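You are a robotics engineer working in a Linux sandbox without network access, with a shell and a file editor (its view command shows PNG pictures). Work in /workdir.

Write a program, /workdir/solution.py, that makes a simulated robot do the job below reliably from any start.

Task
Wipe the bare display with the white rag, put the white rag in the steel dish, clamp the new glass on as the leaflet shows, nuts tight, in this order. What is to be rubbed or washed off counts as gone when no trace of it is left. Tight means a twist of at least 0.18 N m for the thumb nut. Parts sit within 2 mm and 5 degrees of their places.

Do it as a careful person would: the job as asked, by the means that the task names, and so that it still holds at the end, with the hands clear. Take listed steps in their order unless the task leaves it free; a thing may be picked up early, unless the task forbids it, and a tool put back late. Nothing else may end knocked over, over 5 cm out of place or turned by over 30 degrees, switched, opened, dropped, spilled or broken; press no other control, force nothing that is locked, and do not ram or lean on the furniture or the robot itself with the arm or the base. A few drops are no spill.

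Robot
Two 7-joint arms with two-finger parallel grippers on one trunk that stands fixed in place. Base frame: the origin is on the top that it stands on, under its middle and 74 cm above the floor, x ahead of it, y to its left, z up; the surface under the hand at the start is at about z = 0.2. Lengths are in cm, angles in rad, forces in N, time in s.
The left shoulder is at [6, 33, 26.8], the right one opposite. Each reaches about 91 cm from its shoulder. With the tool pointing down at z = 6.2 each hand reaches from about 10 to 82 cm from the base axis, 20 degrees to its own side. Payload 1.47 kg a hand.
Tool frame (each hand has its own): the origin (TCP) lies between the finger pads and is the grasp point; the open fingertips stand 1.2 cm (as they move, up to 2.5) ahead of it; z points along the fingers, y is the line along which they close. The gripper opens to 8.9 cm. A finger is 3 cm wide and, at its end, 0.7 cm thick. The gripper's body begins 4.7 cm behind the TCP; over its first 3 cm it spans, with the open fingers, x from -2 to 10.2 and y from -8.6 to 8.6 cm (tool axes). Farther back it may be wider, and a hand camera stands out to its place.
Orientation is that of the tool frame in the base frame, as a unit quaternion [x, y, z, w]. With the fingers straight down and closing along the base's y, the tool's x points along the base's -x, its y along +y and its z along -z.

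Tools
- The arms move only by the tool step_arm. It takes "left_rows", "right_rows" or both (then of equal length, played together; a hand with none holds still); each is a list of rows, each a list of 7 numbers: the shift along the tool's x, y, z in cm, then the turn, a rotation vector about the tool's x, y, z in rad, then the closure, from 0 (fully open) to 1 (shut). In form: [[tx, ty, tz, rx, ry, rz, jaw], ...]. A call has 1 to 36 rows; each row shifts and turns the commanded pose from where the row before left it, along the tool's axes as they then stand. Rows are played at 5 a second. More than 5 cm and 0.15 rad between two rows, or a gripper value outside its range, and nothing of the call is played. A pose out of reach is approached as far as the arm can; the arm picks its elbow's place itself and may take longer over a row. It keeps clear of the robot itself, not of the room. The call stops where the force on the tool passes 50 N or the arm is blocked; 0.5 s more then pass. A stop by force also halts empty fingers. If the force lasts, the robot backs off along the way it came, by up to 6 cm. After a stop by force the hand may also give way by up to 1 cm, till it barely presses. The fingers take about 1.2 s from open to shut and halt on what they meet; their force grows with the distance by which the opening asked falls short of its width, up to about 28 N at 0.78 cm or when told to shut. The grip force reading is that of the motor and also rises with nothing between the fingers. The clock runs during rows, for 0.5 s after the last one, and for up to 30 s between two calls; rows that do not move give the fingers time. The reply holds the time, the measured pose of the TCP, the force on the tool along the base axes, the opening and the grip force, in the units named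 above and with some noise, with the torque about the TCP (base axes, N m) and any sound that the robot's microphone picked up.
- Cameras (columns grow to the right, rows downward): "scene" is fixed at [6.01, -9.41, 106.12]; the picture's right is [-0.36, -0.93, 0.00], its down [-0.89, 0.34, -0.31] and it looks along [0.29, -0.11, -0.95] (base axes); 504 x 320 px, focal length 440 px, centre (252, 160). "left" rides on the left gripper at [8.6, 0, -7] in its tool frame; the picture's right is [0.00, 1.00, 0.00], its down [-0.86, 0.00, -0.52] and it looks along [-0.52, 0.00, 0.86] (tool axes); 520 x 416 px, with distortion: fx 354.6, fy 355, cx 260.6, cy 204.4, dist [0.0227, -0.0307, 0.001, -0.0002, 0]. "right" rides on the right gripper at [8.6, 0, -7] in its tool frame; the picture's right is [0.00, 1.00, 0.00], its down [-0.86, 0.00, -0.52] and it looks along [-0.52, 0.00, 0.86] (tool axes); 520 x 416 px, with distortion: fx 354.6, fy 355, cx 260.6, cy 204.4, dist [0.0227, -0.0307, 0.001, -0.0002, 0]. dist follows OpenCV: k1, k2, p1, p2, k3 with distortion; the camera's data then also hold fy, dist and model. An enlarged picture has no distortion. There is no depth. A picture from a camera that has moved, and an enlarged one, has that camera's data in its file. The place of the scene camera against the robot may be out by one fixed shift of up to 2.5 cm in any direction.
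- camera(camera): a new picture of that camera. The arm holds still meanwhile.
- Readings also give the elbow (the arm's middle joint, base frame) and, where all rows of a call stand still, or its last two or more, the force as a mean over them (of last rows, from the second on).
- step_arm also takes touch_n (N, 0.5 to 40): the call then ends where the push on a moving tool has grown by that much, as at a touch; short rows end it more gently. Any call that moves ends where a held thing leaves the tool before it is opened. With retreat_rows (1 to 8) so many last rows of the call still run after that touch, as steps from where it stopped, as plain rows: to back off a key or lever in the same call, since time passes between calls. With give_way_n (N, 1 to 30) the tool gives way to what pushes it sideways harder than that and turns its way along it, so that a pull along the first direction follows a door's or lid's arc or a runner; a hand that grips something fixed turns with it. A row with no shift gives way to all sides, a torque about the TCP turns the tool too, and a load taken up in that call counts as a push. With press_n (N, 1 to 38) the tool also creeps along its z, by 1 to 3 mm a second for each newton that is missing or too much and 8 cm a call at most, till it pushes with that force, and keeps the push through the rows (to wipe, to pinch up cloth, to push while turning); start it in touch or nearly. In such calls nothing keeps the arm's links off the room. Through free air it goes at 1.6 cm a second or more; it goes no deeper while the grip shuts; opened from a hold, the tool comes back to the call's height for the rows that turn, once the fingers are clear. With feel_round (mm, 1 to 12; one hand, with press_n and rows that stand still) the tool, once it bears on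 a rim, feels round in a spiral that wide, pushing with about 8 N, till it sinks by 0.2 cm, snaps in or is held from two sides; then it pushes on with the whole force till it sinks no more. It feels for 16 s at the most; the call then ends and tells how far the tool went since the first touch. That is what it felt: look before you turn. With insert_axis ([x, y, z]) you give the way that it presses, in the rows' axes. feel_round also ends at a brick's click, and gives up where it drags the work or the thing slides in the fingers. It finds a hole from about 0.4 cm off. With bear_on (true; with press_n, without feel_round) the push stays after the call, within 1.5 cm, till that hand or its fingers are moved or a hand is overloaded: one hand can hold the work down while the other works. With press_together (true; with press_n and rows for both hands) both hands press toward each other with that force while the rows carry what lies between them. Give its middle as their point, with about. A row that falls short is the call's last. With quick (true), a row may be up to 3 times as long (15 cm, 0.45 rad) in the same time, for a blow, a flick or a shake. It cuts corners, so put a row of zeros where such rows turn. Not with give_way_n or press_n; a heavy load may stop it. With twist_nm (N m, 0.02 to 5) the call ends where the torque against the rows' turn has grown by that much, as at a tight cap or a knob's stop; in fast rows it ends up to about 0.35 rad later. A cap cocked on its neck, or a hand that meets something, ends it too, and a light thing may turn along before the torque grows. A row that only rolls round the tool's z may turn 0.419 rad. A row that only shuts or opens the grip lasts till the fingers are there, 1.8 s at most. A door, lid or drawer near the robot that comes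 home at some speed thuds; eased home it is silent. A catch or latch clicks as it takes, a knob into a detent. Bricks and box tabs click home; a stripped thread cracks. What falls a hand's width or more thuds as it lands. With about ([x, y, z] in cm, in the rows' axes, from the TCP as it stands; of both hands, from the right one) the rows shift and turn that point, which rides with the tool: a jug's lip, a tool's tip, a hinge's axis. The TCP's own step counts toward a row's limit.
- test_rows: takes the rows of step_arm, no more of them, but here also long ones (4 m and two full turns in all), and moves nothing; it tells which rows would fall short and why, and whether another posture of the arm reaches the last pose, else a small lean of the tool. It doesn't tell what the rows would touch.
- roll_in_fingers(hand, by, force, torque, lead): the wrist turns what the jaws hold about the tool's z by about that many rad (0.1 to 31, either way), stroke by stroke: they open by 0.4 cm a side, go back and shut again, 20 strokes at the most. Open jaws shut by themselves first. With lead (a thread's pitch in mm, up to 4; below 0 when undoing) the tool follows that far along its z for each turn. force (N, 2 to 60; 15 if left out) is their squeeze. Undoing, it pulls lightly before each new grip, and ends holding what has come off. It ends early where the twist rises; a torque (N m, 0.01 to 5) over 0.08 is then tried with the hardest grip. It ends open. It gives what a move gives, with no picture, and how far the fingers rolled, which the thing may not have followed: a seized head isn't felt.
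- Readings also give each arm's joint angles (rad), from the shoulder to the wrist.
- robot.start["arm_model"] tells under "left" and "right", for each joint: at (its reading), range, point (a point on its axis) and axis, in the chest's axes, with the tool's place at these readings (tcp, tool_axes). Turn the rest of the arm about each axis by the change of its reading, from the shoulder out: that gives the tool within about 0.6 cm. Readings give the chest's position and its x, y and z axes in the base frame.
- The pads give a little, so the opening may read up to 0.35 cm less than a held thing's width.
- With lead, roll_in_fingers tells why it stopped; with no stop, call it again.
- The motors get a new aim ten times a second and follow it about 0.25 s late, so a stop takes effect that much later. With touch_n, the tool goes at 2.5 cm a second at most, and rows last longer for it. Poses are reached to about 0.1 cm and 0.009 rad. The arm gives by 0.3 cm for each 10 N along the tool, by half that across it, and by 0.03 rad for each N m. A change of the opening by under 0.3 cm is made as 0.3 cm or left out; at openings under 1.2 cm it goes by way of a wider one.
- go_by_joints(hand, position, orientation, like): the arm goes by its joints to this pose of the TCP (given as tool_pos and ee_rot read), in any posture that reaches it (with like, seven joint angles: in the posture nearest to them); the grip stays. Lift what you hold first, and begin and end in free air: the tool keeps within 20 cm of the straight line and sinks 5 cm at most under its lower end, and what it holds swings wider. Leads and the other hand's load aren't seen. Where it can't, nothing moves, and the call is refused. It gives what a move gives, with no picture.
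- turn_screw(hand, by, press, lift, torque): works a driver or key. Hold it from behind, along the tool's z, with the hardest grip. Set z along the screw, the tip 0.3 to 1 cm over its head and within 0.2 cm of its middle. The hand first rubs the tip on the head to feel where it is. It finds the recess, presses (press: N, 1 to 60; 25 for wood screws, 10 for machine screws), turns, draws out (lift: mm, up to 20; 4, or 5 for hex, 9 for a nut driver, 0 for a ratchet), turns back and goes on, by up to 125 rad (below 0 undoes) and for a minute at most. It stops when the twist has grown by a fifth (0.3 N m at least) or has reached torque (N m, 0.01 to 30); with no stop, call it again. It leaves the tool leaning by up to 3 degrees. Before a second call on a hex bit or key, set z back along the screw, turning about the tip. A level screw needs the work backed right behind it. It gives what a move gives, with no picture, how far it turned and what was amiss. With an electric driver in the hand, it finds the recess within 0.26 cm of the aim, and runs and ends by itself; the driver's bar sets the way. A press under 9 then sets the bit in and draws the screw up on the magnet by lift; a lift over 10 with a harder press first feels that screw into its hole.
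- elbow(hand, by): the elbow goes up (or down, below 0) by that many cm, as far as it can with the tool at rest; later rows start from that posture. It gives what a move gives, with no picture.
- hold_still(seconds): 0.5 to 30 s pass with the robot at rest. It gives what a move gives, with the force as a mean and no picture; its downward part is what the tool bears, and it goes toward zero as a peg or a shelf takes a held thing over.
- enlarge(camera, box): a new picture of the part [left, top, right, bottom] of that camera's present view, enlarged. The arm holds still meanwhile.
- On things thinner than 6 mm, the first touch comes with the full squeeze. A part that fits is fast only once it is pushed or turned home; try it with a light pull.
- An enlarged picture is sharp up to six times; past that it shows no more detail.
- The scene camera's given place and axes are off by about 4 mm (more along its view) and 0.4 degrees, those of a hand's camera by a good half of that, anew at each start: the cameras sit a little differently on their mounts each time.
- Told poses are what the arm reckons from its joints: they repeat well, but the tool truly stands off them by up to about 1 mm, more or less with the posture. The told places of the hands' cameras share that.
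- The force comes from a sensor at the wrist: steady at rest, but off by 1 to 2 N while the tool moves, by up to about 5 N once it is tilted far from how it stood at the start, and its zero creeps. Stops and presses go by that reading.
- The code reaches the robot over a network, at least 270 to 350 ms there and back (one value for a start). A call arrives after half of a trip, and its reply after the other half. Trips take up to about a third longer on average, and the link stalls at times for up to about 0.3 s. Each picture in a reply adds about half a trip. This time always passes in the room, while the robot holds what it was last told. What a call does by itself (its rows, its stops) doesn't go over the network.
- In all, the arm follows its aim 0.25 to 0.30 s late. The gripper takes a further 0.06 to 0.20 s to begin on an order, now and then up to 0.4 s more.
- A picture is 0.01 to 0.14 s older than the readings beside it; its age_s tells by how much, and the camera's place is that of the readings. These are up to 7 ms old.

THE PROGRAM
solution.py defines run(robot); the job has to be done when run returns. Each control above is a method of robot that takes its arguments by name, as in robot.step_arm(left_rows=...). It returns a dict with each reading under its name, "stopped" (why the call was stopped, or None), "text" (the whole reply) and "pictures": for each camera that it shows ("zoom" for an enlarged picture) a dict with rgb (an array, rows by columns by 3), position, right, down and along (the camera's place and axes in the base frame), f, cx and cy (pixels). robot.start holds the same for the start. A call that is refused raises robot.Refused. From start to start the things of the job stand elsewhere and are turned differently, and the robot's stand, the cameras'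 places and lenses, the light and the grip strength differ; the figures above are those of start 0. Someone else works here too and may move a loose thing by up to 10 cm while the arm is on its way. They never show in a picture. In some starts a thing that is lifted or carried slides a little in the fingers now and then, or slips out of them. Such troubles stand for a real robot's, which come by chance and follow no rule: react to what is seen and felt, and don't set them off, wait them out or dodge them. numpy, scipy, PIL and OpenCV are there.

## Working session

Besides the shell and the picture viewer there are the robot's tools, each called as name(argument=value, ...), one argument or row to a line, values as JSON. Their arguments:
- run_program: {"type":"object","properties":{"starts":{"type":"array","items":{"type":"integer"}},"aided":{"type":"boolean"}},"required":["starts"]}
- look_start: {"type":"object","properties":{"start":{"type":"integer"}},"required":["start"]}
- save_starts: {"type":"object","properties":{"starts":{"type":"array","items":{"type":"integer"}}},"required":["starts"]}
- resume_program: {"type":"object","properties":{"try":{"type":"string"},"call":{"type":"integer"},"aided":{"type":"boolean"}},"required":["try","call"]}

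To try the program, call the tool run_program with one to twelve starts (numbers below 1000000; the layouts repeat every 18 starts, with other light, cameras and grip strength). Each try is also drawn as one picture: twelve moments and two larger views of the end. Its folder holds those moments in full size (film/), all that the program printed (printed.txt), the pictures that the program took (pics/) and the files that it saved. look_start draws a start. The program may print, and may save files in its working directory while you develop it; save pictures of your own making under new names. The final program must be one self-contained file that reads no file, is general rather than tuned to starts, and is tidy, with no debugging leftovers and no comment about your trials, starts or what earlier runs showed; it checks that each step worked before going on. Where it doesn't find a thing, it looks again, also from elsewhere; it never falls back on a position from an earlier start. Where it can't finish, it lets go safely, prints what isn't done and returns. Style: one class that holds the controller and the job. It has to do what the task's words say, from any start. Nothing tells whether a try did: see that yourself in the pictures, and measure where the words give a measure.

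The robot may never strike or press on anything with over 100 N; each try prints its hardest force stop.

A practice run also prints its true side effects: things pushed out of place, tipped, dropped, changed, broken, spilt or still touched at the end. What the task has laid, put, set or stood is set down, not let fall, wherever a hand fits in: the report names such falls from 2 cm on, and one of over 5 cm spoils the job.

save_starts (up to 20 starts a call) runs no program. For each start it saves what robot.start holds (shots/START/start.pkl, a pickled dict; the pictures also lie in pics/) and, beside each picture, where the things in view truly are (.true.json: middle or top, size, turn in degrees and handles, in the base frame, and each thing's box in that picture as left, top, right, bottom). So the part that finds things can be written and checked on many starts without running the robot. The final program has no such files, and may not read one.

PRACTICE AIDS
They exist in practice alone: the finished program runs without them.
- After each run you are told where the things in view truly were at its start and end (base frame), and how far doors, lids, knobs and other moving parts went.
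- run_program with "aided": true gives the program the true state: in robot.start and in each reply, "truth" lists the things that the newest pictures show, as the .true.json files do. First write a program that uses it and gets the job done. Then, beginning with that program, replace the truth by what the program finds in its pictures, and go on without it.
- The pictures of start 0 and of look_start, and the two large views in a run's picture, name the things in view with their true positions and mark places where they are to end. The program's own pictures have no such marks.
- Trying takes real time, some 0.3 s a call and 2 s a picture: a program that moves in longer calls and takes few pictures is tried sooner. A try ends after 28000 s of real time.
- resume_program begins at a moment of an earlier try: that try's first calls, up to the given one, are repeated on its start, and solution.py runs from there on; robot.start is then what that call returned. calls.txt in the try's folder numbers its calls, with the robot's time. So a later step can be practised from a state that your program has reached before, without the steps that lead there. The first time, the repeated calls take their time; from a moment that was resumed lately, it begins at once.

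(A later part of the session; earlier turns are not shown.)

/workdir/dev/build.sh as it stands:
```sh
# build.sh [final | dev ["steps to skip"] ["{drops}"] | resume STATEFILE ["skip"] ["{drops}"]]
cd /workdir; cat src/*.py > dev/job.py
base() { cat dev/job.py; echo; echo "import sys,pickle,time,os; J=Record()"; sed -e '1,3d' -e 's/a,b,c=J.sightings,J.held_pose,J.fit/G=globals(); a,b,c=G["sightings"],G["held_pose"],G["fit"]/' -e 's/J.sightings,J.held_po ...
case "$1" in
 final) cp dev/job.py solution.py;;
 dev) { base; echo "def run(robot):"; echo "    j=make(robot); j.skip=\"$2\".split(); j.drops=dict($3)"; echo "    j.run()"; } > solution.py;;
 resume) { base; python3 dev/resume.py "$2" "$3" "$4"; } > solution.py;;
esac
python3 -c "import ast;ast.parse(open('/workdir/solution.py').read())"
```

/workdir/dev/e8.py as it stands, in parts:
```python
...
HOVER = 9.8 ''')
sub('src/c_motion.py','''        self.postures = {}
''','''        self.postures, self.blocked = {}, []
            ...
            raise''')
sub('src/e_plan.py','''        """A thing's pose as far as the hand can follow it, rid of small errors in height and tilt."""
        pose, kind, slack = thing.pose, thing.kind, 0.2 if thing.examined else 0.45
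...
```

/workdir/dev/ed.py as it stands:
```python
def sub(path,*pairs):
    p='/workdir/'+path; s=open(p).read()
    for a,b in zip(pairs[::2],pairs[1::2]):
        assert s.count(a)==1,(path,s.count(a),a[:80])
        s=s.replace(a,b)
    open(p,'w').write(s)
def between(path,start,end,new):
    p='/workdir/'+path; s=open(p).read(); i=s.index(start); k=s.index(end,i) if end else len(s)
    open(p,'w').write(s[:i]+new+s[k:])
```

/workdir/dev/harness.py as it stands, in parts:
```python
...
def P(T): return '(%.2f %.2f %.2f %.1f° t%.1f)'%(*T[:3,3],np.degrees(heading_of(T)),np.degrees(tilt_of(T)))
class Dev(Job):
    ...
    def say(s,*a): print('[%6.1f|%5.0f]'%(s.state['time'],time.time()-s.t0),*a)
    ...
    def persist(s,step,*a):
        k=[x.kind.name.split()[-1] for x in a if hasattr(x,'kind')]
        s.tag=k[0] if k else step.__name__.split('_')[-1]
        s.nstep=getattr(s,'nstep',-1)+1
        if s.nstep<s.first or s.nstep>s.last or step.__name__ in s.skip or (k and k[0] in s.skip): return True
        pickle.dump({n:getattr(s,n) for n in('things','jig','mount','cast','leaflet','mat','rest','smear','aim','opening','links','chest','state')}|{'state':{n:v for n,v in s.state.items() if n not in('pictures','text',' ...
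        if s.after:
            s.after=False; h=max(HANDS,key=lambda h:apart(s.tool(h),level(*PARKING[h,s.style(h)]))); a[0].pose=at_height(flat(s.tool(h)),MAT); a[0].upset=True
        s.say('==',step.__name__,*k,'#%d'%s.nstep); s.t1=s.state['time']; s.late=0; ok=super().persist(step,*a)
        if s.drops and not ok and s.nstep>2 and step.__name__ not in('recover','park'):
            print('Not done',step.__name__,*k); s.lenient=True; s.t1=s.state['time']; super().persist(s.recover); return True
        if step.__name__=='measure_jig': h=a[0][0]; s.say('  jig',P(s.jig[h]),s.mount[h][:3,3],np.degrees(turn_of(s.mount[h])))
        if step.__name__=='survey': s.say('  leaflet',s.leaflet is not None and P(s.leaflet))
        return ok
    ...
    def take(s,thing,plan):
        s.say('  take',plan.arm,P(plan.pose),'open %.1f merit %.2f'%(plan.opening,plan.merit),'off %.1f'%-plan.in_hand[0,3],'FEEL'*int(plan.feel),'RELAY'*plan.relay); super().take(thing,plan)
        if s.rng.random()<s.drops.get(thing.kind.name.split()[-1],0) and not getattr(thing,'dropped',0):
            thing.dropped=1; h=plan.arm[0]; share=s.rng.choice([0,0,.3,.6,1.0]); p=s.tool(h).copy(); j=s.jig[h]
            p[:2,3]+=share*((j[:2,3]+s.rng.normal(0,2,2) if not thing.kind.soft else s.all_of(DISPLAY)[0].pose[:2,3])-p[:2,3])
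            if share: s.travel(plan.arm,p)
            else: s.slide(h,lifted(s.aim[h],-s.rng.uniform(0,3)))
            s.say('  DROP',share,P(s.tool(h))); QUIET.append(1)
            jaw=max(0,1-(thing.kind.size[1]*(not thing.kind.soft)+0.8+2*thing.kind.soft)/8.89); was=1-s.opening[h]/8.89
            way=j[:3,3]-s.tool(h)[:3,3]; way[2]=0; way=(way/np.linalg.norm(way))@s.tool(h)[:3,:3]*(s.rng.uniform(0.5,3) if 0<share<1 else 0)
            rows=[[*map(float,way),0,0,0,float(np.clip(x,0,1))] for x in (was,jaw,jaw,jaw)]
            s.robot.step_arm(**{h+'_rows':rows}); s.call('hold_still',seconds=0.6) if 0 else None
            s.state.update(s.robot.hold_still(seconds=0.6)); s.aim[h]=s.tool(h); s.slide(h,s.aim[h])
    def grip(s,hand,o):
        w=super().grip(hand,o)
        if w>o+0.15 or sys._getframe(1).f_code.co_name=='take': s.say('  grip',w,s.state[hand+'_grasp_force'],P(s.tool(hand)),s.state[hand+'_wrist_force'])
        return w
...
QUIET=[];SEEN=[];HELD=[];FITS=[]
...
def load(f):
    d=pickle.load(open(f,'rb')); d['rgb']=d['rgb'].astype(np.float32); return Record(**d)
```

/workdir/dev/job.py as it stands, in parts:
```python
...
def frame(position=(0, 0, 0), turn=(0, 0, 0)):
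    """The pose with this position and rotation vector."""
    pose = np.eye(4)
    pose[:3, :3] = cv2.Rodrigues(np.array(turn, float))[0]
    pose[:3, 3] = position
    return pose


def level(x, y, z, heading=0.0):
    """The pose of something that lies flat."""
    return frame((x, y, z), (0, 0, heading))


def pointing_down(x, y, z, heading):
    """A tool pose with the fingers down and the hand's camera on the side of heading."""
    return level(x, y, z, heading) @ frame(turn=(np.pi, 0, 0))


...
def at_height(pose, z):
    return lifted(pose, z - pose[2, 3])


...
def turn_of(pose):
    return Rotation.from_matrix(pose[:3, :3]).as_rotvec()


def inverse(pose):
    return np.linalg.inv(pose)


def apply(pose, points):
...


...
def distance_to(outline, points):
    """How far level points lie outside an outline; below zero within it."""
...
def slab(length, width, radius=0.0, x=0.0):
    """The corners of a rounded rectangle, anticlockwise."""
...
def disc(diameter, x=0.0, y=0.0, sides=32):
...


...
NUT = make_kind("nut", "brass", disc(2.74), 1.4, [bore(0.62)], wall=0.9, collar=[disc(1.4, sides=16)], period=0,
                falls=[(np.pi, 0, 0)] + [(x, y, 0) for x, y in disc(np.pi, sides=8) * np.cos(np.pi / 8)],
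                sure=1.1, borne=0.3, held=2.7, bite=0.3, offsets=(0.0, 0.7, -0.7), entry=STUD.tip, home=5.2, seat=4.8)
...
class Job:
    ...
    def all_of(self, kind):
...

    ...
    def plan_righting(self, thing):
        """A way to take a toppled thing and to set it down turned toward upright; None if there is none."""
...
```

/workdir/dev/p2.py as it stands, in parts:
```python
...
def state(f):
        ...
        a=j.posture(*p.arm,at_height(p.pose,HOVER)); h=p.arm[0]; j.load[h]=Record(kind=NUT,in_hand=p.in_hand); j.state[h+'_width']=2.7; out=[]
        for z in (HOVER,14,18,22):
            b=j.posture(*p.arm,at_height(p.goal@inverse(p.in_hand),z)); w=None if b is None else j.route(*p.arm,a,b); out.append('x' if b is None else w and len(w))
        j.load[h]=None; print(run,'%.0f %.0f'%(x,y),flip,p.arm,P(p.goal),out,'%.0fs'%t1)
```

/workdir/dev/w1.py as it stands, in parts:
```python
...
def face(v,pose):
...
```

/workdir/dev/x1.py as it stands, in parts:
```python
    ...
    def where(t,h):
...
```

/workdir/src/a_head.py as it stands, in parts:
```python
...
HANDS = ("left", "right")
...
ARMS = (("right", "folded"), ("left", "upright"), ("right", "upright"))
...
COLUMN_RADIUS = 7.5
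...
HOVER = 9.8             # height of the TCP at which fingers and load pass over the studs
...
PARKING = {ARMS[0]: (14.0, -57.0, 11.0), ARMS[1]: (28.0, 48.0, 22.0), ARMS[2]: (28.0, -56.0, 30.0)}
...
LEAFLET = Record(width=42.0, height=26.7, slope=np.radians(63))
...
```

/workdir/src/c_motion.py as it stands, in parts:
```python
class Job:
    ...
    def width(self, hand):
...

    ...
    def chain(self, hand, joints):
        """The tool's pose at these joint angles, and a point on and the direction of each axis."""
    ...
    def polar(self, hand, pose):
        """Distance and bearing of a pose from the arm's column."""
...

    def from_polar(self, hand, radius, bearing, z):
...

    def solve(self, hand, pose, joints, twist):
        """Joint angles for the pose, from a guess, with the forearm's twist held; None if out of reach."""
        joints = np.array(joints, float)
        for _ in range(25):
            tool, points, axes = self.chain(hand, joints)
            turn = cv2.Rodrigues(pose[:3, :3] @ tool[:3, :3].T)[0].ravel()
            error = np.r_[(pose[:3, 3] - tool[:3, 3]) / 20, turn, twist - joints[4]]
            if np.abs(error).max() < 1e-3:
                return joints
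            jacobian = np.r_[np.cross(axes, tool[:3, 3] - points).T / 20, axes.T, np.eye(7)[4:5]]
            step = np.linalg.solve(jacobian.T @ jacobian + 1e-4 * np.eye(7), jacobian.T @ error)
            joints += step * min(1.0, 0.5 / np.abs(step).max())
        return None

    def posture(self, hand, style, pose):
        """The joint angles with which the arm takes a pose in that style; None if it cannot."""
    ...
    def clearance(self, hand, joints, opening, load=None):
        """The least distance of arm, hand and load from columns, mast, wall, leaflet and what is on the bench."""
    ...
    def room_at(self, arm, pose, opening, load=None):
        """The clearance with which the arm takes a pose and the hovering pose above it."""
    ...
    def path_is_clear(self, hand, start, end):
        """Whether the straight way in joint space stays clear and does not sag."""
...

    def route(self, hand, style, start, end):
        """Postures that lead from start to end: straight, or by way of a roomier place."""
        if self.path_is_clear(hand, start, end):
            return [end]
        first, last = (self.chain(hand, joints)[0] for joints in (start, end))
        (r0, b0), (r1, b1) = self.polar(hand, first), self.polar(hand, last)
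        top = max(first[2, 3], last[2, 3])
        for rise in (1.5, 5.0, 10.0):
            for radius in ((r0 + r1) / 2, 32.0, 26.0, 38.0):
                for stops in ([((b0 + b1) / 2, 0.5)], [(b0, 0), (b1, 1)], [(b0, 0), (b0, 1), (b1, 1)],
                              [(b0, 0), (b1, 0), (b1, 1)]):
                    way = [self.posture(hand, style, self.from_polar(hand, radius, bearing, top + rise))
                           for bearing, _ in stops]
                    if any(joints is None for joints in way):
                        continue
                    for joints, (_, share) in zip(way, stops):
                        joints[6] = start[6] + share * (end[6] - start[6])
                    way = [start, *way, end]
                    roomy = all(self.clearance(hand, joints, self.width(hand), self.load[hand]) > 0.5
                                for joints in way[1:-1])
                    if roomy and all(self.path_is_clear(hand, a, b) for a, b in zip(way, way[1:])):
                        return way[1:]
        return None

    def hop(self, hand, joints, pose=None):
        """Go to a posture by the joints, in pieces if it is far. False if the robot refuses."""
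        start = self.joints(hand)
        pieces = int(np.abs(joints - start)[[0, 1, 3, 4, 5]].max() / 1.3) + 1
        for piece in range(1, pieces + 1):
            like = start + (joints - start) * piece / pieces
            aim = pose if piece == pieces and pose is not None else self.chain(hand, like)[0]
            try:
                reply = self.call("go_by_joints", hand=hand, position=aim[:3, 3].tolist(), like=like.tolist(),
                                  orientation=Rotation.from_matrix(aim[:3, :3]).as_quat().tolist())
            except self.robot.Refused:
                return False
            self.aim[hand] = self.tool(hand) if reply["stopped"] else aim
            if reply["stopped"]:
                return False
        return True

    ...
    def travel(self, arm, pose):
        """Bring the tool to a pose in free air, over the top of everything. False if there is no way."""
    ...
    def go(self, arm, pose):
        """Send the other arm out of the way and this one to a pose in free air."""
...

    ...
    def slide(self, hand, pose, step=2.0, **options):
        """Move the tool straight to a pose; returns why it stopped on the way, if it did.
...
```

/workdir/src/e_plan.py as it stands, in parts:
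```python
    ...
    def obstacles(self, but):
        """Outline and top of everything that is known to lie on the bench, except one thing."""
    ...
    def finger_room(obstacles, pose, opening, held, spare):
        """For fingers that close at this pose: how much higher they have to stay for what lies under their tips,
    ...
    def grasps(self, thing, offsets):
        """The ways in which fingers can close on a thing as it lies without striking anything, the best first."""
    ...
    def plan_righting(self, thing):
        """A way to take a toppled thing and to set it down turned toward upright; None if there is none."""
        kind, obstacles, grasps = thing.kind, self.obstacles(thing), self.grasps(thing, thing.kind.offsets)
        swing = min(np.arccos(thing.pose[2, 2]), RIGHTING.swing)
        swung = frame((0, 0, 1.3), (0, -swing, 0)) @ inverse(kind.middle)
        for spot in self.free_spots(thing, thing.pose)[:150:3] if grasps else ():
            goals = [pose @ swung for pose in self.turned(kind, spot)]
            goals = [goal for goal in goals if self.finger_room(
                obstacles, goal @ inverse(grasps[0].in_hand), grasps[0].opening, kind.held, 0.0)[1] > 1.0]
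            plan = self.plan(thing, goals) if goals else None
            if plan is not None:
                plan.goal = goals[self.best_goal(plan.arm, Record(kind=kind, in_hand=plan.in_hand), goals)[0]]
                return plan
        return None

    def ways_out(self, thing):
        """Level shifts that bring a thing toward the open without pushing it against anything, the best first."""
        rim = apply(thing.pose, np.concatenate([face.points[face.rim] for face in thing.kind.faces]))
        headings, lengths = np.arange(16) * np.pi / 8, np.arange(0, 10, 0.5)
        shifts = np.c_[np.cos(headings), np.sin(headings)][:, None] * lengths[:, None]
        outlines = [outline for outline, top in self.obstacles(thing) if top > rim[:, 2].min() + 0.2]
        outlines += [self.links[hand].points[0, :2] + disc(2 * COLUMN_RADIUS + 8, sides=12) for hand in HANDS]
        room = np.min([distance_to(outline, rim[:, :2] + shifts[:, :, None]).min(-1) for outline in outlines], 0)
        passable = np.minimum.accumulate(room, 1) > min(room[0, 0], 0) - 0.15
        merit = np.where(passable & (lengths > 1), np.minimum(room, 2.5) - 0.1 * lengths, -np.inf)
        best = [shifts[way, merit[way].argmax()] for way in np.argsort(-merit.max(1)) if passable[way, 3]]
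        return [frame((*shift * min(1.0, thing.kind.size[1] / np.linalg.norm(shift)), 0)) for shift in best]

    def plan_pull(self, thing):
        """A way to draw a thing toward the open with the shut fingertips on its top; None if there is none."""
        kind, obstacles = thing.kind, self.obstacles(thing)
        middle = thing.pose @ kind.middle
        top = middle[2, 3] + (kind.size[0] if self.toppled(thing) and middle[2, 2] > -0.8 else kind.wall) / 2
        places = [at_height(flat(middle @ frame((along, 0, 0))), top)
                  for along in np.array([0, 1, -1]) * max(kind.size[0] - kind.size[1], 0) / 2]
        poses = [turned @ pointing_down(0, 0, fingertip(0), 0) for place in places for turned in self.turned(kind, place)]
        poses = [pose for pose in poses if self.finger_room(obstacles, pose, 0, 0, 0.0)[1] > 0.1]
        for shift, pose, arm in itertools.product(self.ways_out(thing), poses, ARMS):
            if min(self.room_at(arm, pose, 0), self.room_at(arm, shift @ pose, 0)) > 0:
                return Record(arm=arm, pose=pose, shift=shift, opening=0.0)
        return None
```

```bash
cd /workdir/dev && python3 - <<'E'
from ed import *
between('src/c_motion.py','    def route(','    def hop(','''    def detours(self, hand, style, start, end):
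        """Lists of postures by way of which an arm might get from start to end, the plainest first."""
        first, last = (self.chain(hand, joints)[0] for joints in (start, end))
        (r0, b0), (r1, b1) = self.polar(hand, first), self.polar(hand, last)
        top = max(first[2, 3], last[2, 3])
        for rise in (1.5, 5.0, 10.0):
            for radius in ((r0 + r1) / 2, 32.0, 26.0, 38.0):
                for stops in ([((b0 + b1) / 2, 0.5)], [(b0, 0), (b1, 1)], [(b0, 0), (b0, 1), (b1, 1)],
                              [(b0, 0), (b1, 0), (b1, 1)]):
                    way = [self.posture(hand, style, self.from_polar(hand, radius, bearing, top + rise))
                           for bearing, _ in stops]
                    yield [None if joints is None else np.r_[joints[:6], start[6] + share * (end[6] - start[6])]
                           for joints, (_, share) in zip(way, stops)]
            over = [self.solve(hand, at_height(pose, top + rise), joints, joints[4])
                    for pose, joints in ((first, start), (last, end))]
            yield from (over[:1], over[1:], over)

    def route(self, hand, style, start, end):
        """Postures that lead from start to end: straight, or by way of a roomier place."""
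        for way in itertools.chain([[]], self.detours(hand, style, start, end)):
            roomy = all(joints is not None and self.clearance(hand, joints, self.width(hand), self.load[hand]) > 0.5
                        for joints in way)
            if roomy and all(self.path_is_clear(hand, a, b) for a, b in zip([start, *way], [*way, end])):
                return [*way, end]
        return None

''')
sub('src/c_motion.py','''            if np.abs(error).max() < 1e-3:
                return joints
''','''            if np.abs(error).max() < 1e-3:
                return joints
''')
between('src/e_plan.py','    def ways_out(','    def plan_pull(','''    def ways_out(self, thing):
        """Level shifts that bring a thing toward the open without pushing it against anything, the best first."""
        rim = apply(thing.pose, np.concatenate([face.points[face.rim] for face in thing.kind.faces]))
        headings, lengths = np.arange(16) * np.pi / 8, np.arange(0, 10, 0.5)
        shifts = np.c_[np.cos(headings), np.sin(headings)][:, None] * lengths[:, None]
        outlines = [outline for outline, top in self.obstacles(thing) if top > rim[:, 2].min() + 0.2]
        outlines += [self.links[hand].points[0, :2] + disc(2 * COLUMN_RADIUS + 8, sides=12) for hand in HANDS]
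        if self.leaflet is not None:
            outlines.append(apply(self.leaflet, np.c_[slab(LEAFLET.width + 10, 24.0), np.zeros(4)])[:, :2])
        room = np.array([distance_to(outline, rim[:, :2] + shifts[:, :, None]).min(-1) for outline in outlines])
        passable = (np.minimum.accumulate(room, 2) > np.minimum(room[..., :1], 0) - 0.15).all(0)
        merit = np.where(passable & (lengths > 1), np.minimum(room, 2.5).sum(0) - 0.1 * lengths, -np.inf)
        best = [shifts[way, merit[way].argmax()] for way in np.argsort(-merit.max(1)) if passable[way, 3]]
        return [frame((*shift * min(1.0, thing.kind.size[1] / np.linalg.norm(shift)), 0)) for shift in best]

''')
sub('src/e_plan.py','''        kind, obstacles, grasps = thing.kind, self.obstacles(thing), self.grasps(thing, thing.kind.offsets)
''','''        kind, obstacles = thing.kind, self.obstacles(thing)
        grasp = next((grasp for grasp in self.grasps(thing, kind.offsets) for arm in ARMS
                      if self.room_at(arm, grasp.pose, grasp.opening) > 0), None)
''','''[:150:3] if grasps else ():''','''[:150:3] if grasp else ():''','''            goals = [goal for goal in goals if self.finger_room(
                obstacles, goal @ inverse(grasps[0].in_hand), grasps[0].opening, kind.held, 0.0)[1] > 1.0]
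''','''            goals = [goal for goal in goals
                     if self.finger_room(obstacles, goal @ inverse(grasp.in_hand), grasp.opening, kind.held, 0)[1] > 1]
''')
sub('dev/p2.py',"for z in (HOVER,14,18,22):","for z in (HOVER,):","out.append('x' if b is None else w and len(w))","out.append('x' if b is None else w and len(w)); w=j.route(*p.arm,b,j.posture(*p.arm,pointing_down(*PARKING[p.arm],0))); out.append(w and len(w))")
E
sh build.sh final; python3 p2.py | cut -c1-90
```

```text
420 35 11 0 ('left', 'upright') (36.93 12.00 1.31 0.0° t78.5) [2, 1] 1s
420 48 -41 1 ('right', 'upright') (48.66 -41.34 1.31 45.0° t78.5) [3, None] 1s
420 45 -33 0 none 6 pull [-2.54 -1.05] 0s
420 36 -40 0 ('right', 'upright') (36.00 -39.07 1.31 90.0° t78.5) [1, 1] 0s
420 26 -46 1 ('right', 'upright') (26.00 -45.07 1.31 90.0° t78.5) [2, 1] 1s
421 49 22 1 ('left', 'upright') (50.66 21.34 1.31 -45.0° t78.5) [None, None] 1s
421 36 -34 0 ('right', 'upright') (36.00 -33.07 1.31 90.0° t78.5) [2, 1] 0s
421 49 -15 1 ('right', 'upright') (46.00 -21.07 1.31 90.0° t78.5) [1, 1] 4s
421 39 7 0 ('left', 'upright') (40.00 5.07 1.31 -90.0° t78.5) [3, None] 0s
421 48 -54 1 ('right', 'upright') (48.93 -52.00 1.31 0.0° t78.5) [3, None] 1s
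421 34 -52 0 ('right', 'folded') (34.00 -52.93 1.31 -90.0° t78.5) [3, 2] 0s
424 43 -50 0 ('right', 'upright') (42.66 -49.34 1.31 45.0° t78.5) [1, 1] 0s
424 40 3 1 ('left', 'upright') (40.00 1.07 1.31 -90.0° t78.5) [None, None] 1s
424 44 -46 0 none 0 pull [-0.   -2.75] 0s
424 46 -23 0 ('right', 'upright') (46.00 -25.07 1.31 90.0° t78.5) [1, 1] 0s
424 20 -9 1 ('left', 'upright') (40.00 -4.93 1.31 -90.0° t78.5) [None, None] 1s
426 45 -34 0 ('right', 'upright') (46.00 -33.07 1.31 90.0° t78.5) [2, 1] 0s
426 39 9 1 ('left', 'upright') (40.00 7.07 1.31 -90.0° t78.5) [1, 1] 1s
426 47 -22 1 ('right', 'upright') (46.00 -21.07 1.31 90.0° t78.5) [1, 1] 1s
426 48 11 1 ('left', 'upright') (46.00 11.07 1.31 -90.0° t78.5) [None, None] 1s
426 40 -37 0 ('right', 'upright') (40.00 -37.07 1.31 90.0° t78.5) [1, 1] 1s
429 22 6 0 ('left', 'upright') (38.00 5.07 1.31 -90.0° t78.5) [1, 1] 1s
429 31 -36 1 ('right', 'upright') (32.00 -35.07 1.31 90.0° t78.5) [2, 1] 1s
429 20 -41 1 ('right', 'folded') (28.00 -54.93 1.31 -90.0° t78.5) [2, 3] 6s
430 44 -29 0 none 6 pull [-2.75  0.  ] 0s
430 26 25 1 ('left', 'upright') (25.34 22.66 1.31 135.0° t78.5) [2, 2] 1s
430 28 -51 0 ('right', 'upright') (28.66 -49.34 1.31 45.0° t78.5) [2, 1] 1s
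430 43 0 1 ('left', 'upright') (42.00 1.07 1.31 -90.0° t78.5) [3, None] 1s
430 38 12 0 ('left', 'upright') (38.93 10.00 1.31 0.0° t78.5) [1, 1] 0s
```

```bash
cd /workdir/dev && python3 - <<'E'
from ed import *
between('src/c_motion.py','    def path_is_clear(','    def detours(','''    def path_is_clear(self, hand, start, end):
        """Whether the straight way in joint space stays clear and does not sag."""
        def height(joints):
            tool = self.chain(hand, joints)[0]
            return tool[2, 3] - (0 if load is None else abs(tool[2, 0]) * load.kind.size[0] / 2)

        opening, load = self.width(hand), self.load[hand]
        floor = min(HOVER, height(start), height(end)) - 0.6
        needed = min(0.5, *(self.clearance(hand, joints, opening, load) for joints in (start, end))) - 0.3
        way = np.linspace(start, end, 4 + int(np.abs(end - start).max() / 0.12))[1:-1]
        return all(height(joints) >= floor and self.clearance(hand, joints, opening, load) >= needed for joints in way)

''')
E
sh build.sh final; python3 p2.py | cut -c1-90 | awk '{print $(NF-2),$(NF-1)}' | sort | uniq -c; cd ..;  STEPS=1 sh dev/build.sh resume "028_423:7+ 028_429:12+ 028_431:13+ 028_430:9+ 028_422:13+"
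```

```text
      1 0. ]
      1 [-0. -2.75]
      1 [-2.54 -1.05]
     16 [1, 1]
      1 [1, 2]
      1 [2, 1]
      4 [2, None]
      4 [None, None]runs/028_start423/state07.st resume call 106 time 233.6
runs/028_start429/state12.st resume call 307 time 589.5
runs/028_start431/state13.st resume call 320 time 594.5
runs/028_start430/state09.st resume call 203 time 396.5
runs/028_start422/state13.st resume call 437 time 869.0
```

```bash
cd /workdir/dev && cat > p3.py <<'E'
from p2 import *
j=state('/workdir/runs/028_start424/state12.st'); t=j.all_of(NUT)[0]
t.pose=level(40,3,0.65,0.3)@frame(turn=(0,np.pi,0))@inverse(NUT.middle); t.examined=True
p=j.plan_righting(t); h=p.arm[0]; L=j.load[h]=Record(kind=NUT,in_hand=p.in_hand); j.state[h+'_width']=2.7
a=j.posture(*p.arm,at_height(p.pose,HOVER)); b=j.posture(*p.arm,at_height(p.goal@inverse(p.in_hand),HOVER)); print(a,b,P(p.goal),j.route(*p.arm,a,b))
for q in np.linspace(a,b,12): print(j.chain(h,q)[0][:3,3],round(j.clearance(h,q,2.7,L),1))
for z in (11.3,14.8,19.8):
    o=j.solve(h,at_height(j.chain(h,b)[0],z),b,b[4]); print(z,o,o is not None and (j.clearance(h,o,2.7,L),j.path_is_clear(h,a,o),j.path_is_clear(h,o,b)))
E
python3 p3.py
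```

```text
[ 0.91  0.24 -0.17  2.12 -0.    0.93 -0.27] [-1.25  1.3   1.28  2.67 -0.    0.16 -1.77] (40.00 3.07 1.31 -90.0° t78.5) None
[40.2   2.69  9.82] 10.1
[39.95  6.3   4.03] 7.0
[38.5   9.55 -1.12] 7.0
[36.09 11.92 -5.34] 4.7
[33.19 13.04 -8.37] 3.6
[ 30.42  12.78 -10.02] 3.0
[ 28.43  11.3  -10.19] 1.5
[27.77  9.02 -8.82] 1.2
[28.75  6.63 -5.99] 1.8
[31.39  4.89 -1.8 ] 3.4
[35.35  4.54  3.55] 5.7
[40.    6.13  9.8 ] 8.5
11.3 [-1.27  1.28  1.32  2.68  0.    0.17 -1.73] (8.920078380831413, False, True)
14.8 [-1.32  1.24  1.43  2.7   0.    0.2  -1.63] (9.08029824454756, False, True)
19.8 [-1.39  1.21  1.59  2.71  0.    0.27 -1.49] (10.444975149843017, False, True)
```

```bash
cd /workdir/dev && python3 - <<'E'
from ed import *
between('src/c_motion.py','            over = [self.solve','    def route(','''            line = np.linspace(at_height(first, top + rise)[:3, 3], at_height(last, top + rise)[:3, 3], 6)
            yield [self.solve(hand, frame(place, turn_of(self.chain(hand, joints)[0])), joints, joints[4])
                   for place, joints in zip(line, np.linspace(start, end, 6))][1:-1]

''')
E
sh build.sh final; python3 p2.py | cut -c1-90 | awk '{print $(NF-2),$(NF-1)}' | sort | uniq -c; python3 p3.py | head -1 | cut -c1-600
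```

```text
      1 0. ]
      1 [-0. -2.75]
      1 [-2.54 -1.05]
     16 [1, 1]
      1 [1, 5]
      1 [2, 1]
      8 [5, 5]
[ 0.91  0.24 -0.17  2.12 -0.    0.93 -0.27] [-1.25  1.3   1.28  2.67 -0.    0.16 -1.77] (40.00 3.07 1.31 -90.0° t78.5) [array([ 0.43,  0.33,  0.27,  1.95, -0.  ,  1.18, -0.46]), array([-0.13,  0.49,  0.77,  1.91, -0.  ,  1.25, -0.65]), array([-0.62,  0.71,  1.16,  2.05, -0.  ,  1.1 , -0.87]), array([-1.01,  0.97,  1.35,  2.34, -0.  ,  0.73, -1.2 ]), array([-1.25,  1.3 ,  1.28,  2.67, -0.  ,  0.16, -1.77])]
```

```bash
cd /workdir/dev && python3 - <<'E'
from ed import *
sub('dev/harness.py',"""        if s.rng.random()<s.drops.get(thing.kind.name.split()[-1],0) and not getattr(thing,'dropped',0):
""","""        if not thing.kind.soft and s.rng.random()<s.drops.get(thing.kind.name.split()[-1],0) and not getattr(thing,'dropped',0):
""","    def grip(s,hand,o):","""    def go(s,arm,pose):
        h=arm[0]; t=s.load[h]
        if t is not None and t.kind.soft and 'rag' in s.drops:
            if not hasattr(s,'when'): s.when=[int(s.rng.choice([0,0,1,2,3,4])),int(s.rng.integers(8,14))]; s.gone=0
            s.gone+=1
            if s.gone-1 in s.when:
                s.rise(h); a=s.tool(h); share=s.rng.choice([0,0,.2,.5,.8,1.0]); p=a.copy(); p[:3,3]+=share*(pose[:3,3]-a[:3,3])
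                if share: s.travel(arm,p)
                s.say('  DROP',s.gone-1,share,P(s.tool(h))); QUIET.append(1); s.t1+=200
                s.robot.step_arm(**{h+'_rows':[[0,0,0,0,0,0,0.7]]*4})
                s.state.update(s.robot.hold_still(seconds=0.6)); s.aim[h]=s.tool(h); s.slide(h,s.aim[h])
        return super().go(arm,pose)
    def grip(s,hand,o):""","s.t1=s.state['time']; s.late=0;","s.t1=s.state['time']+100*(step.__name__=='wipe_display'); s.late=0;")
E
cd ..; sh dev/build.sh dev "turn_nut secure_nut guide display glass pad plate washer" "rag=1,nut=1"
```

```text
(no output)
```

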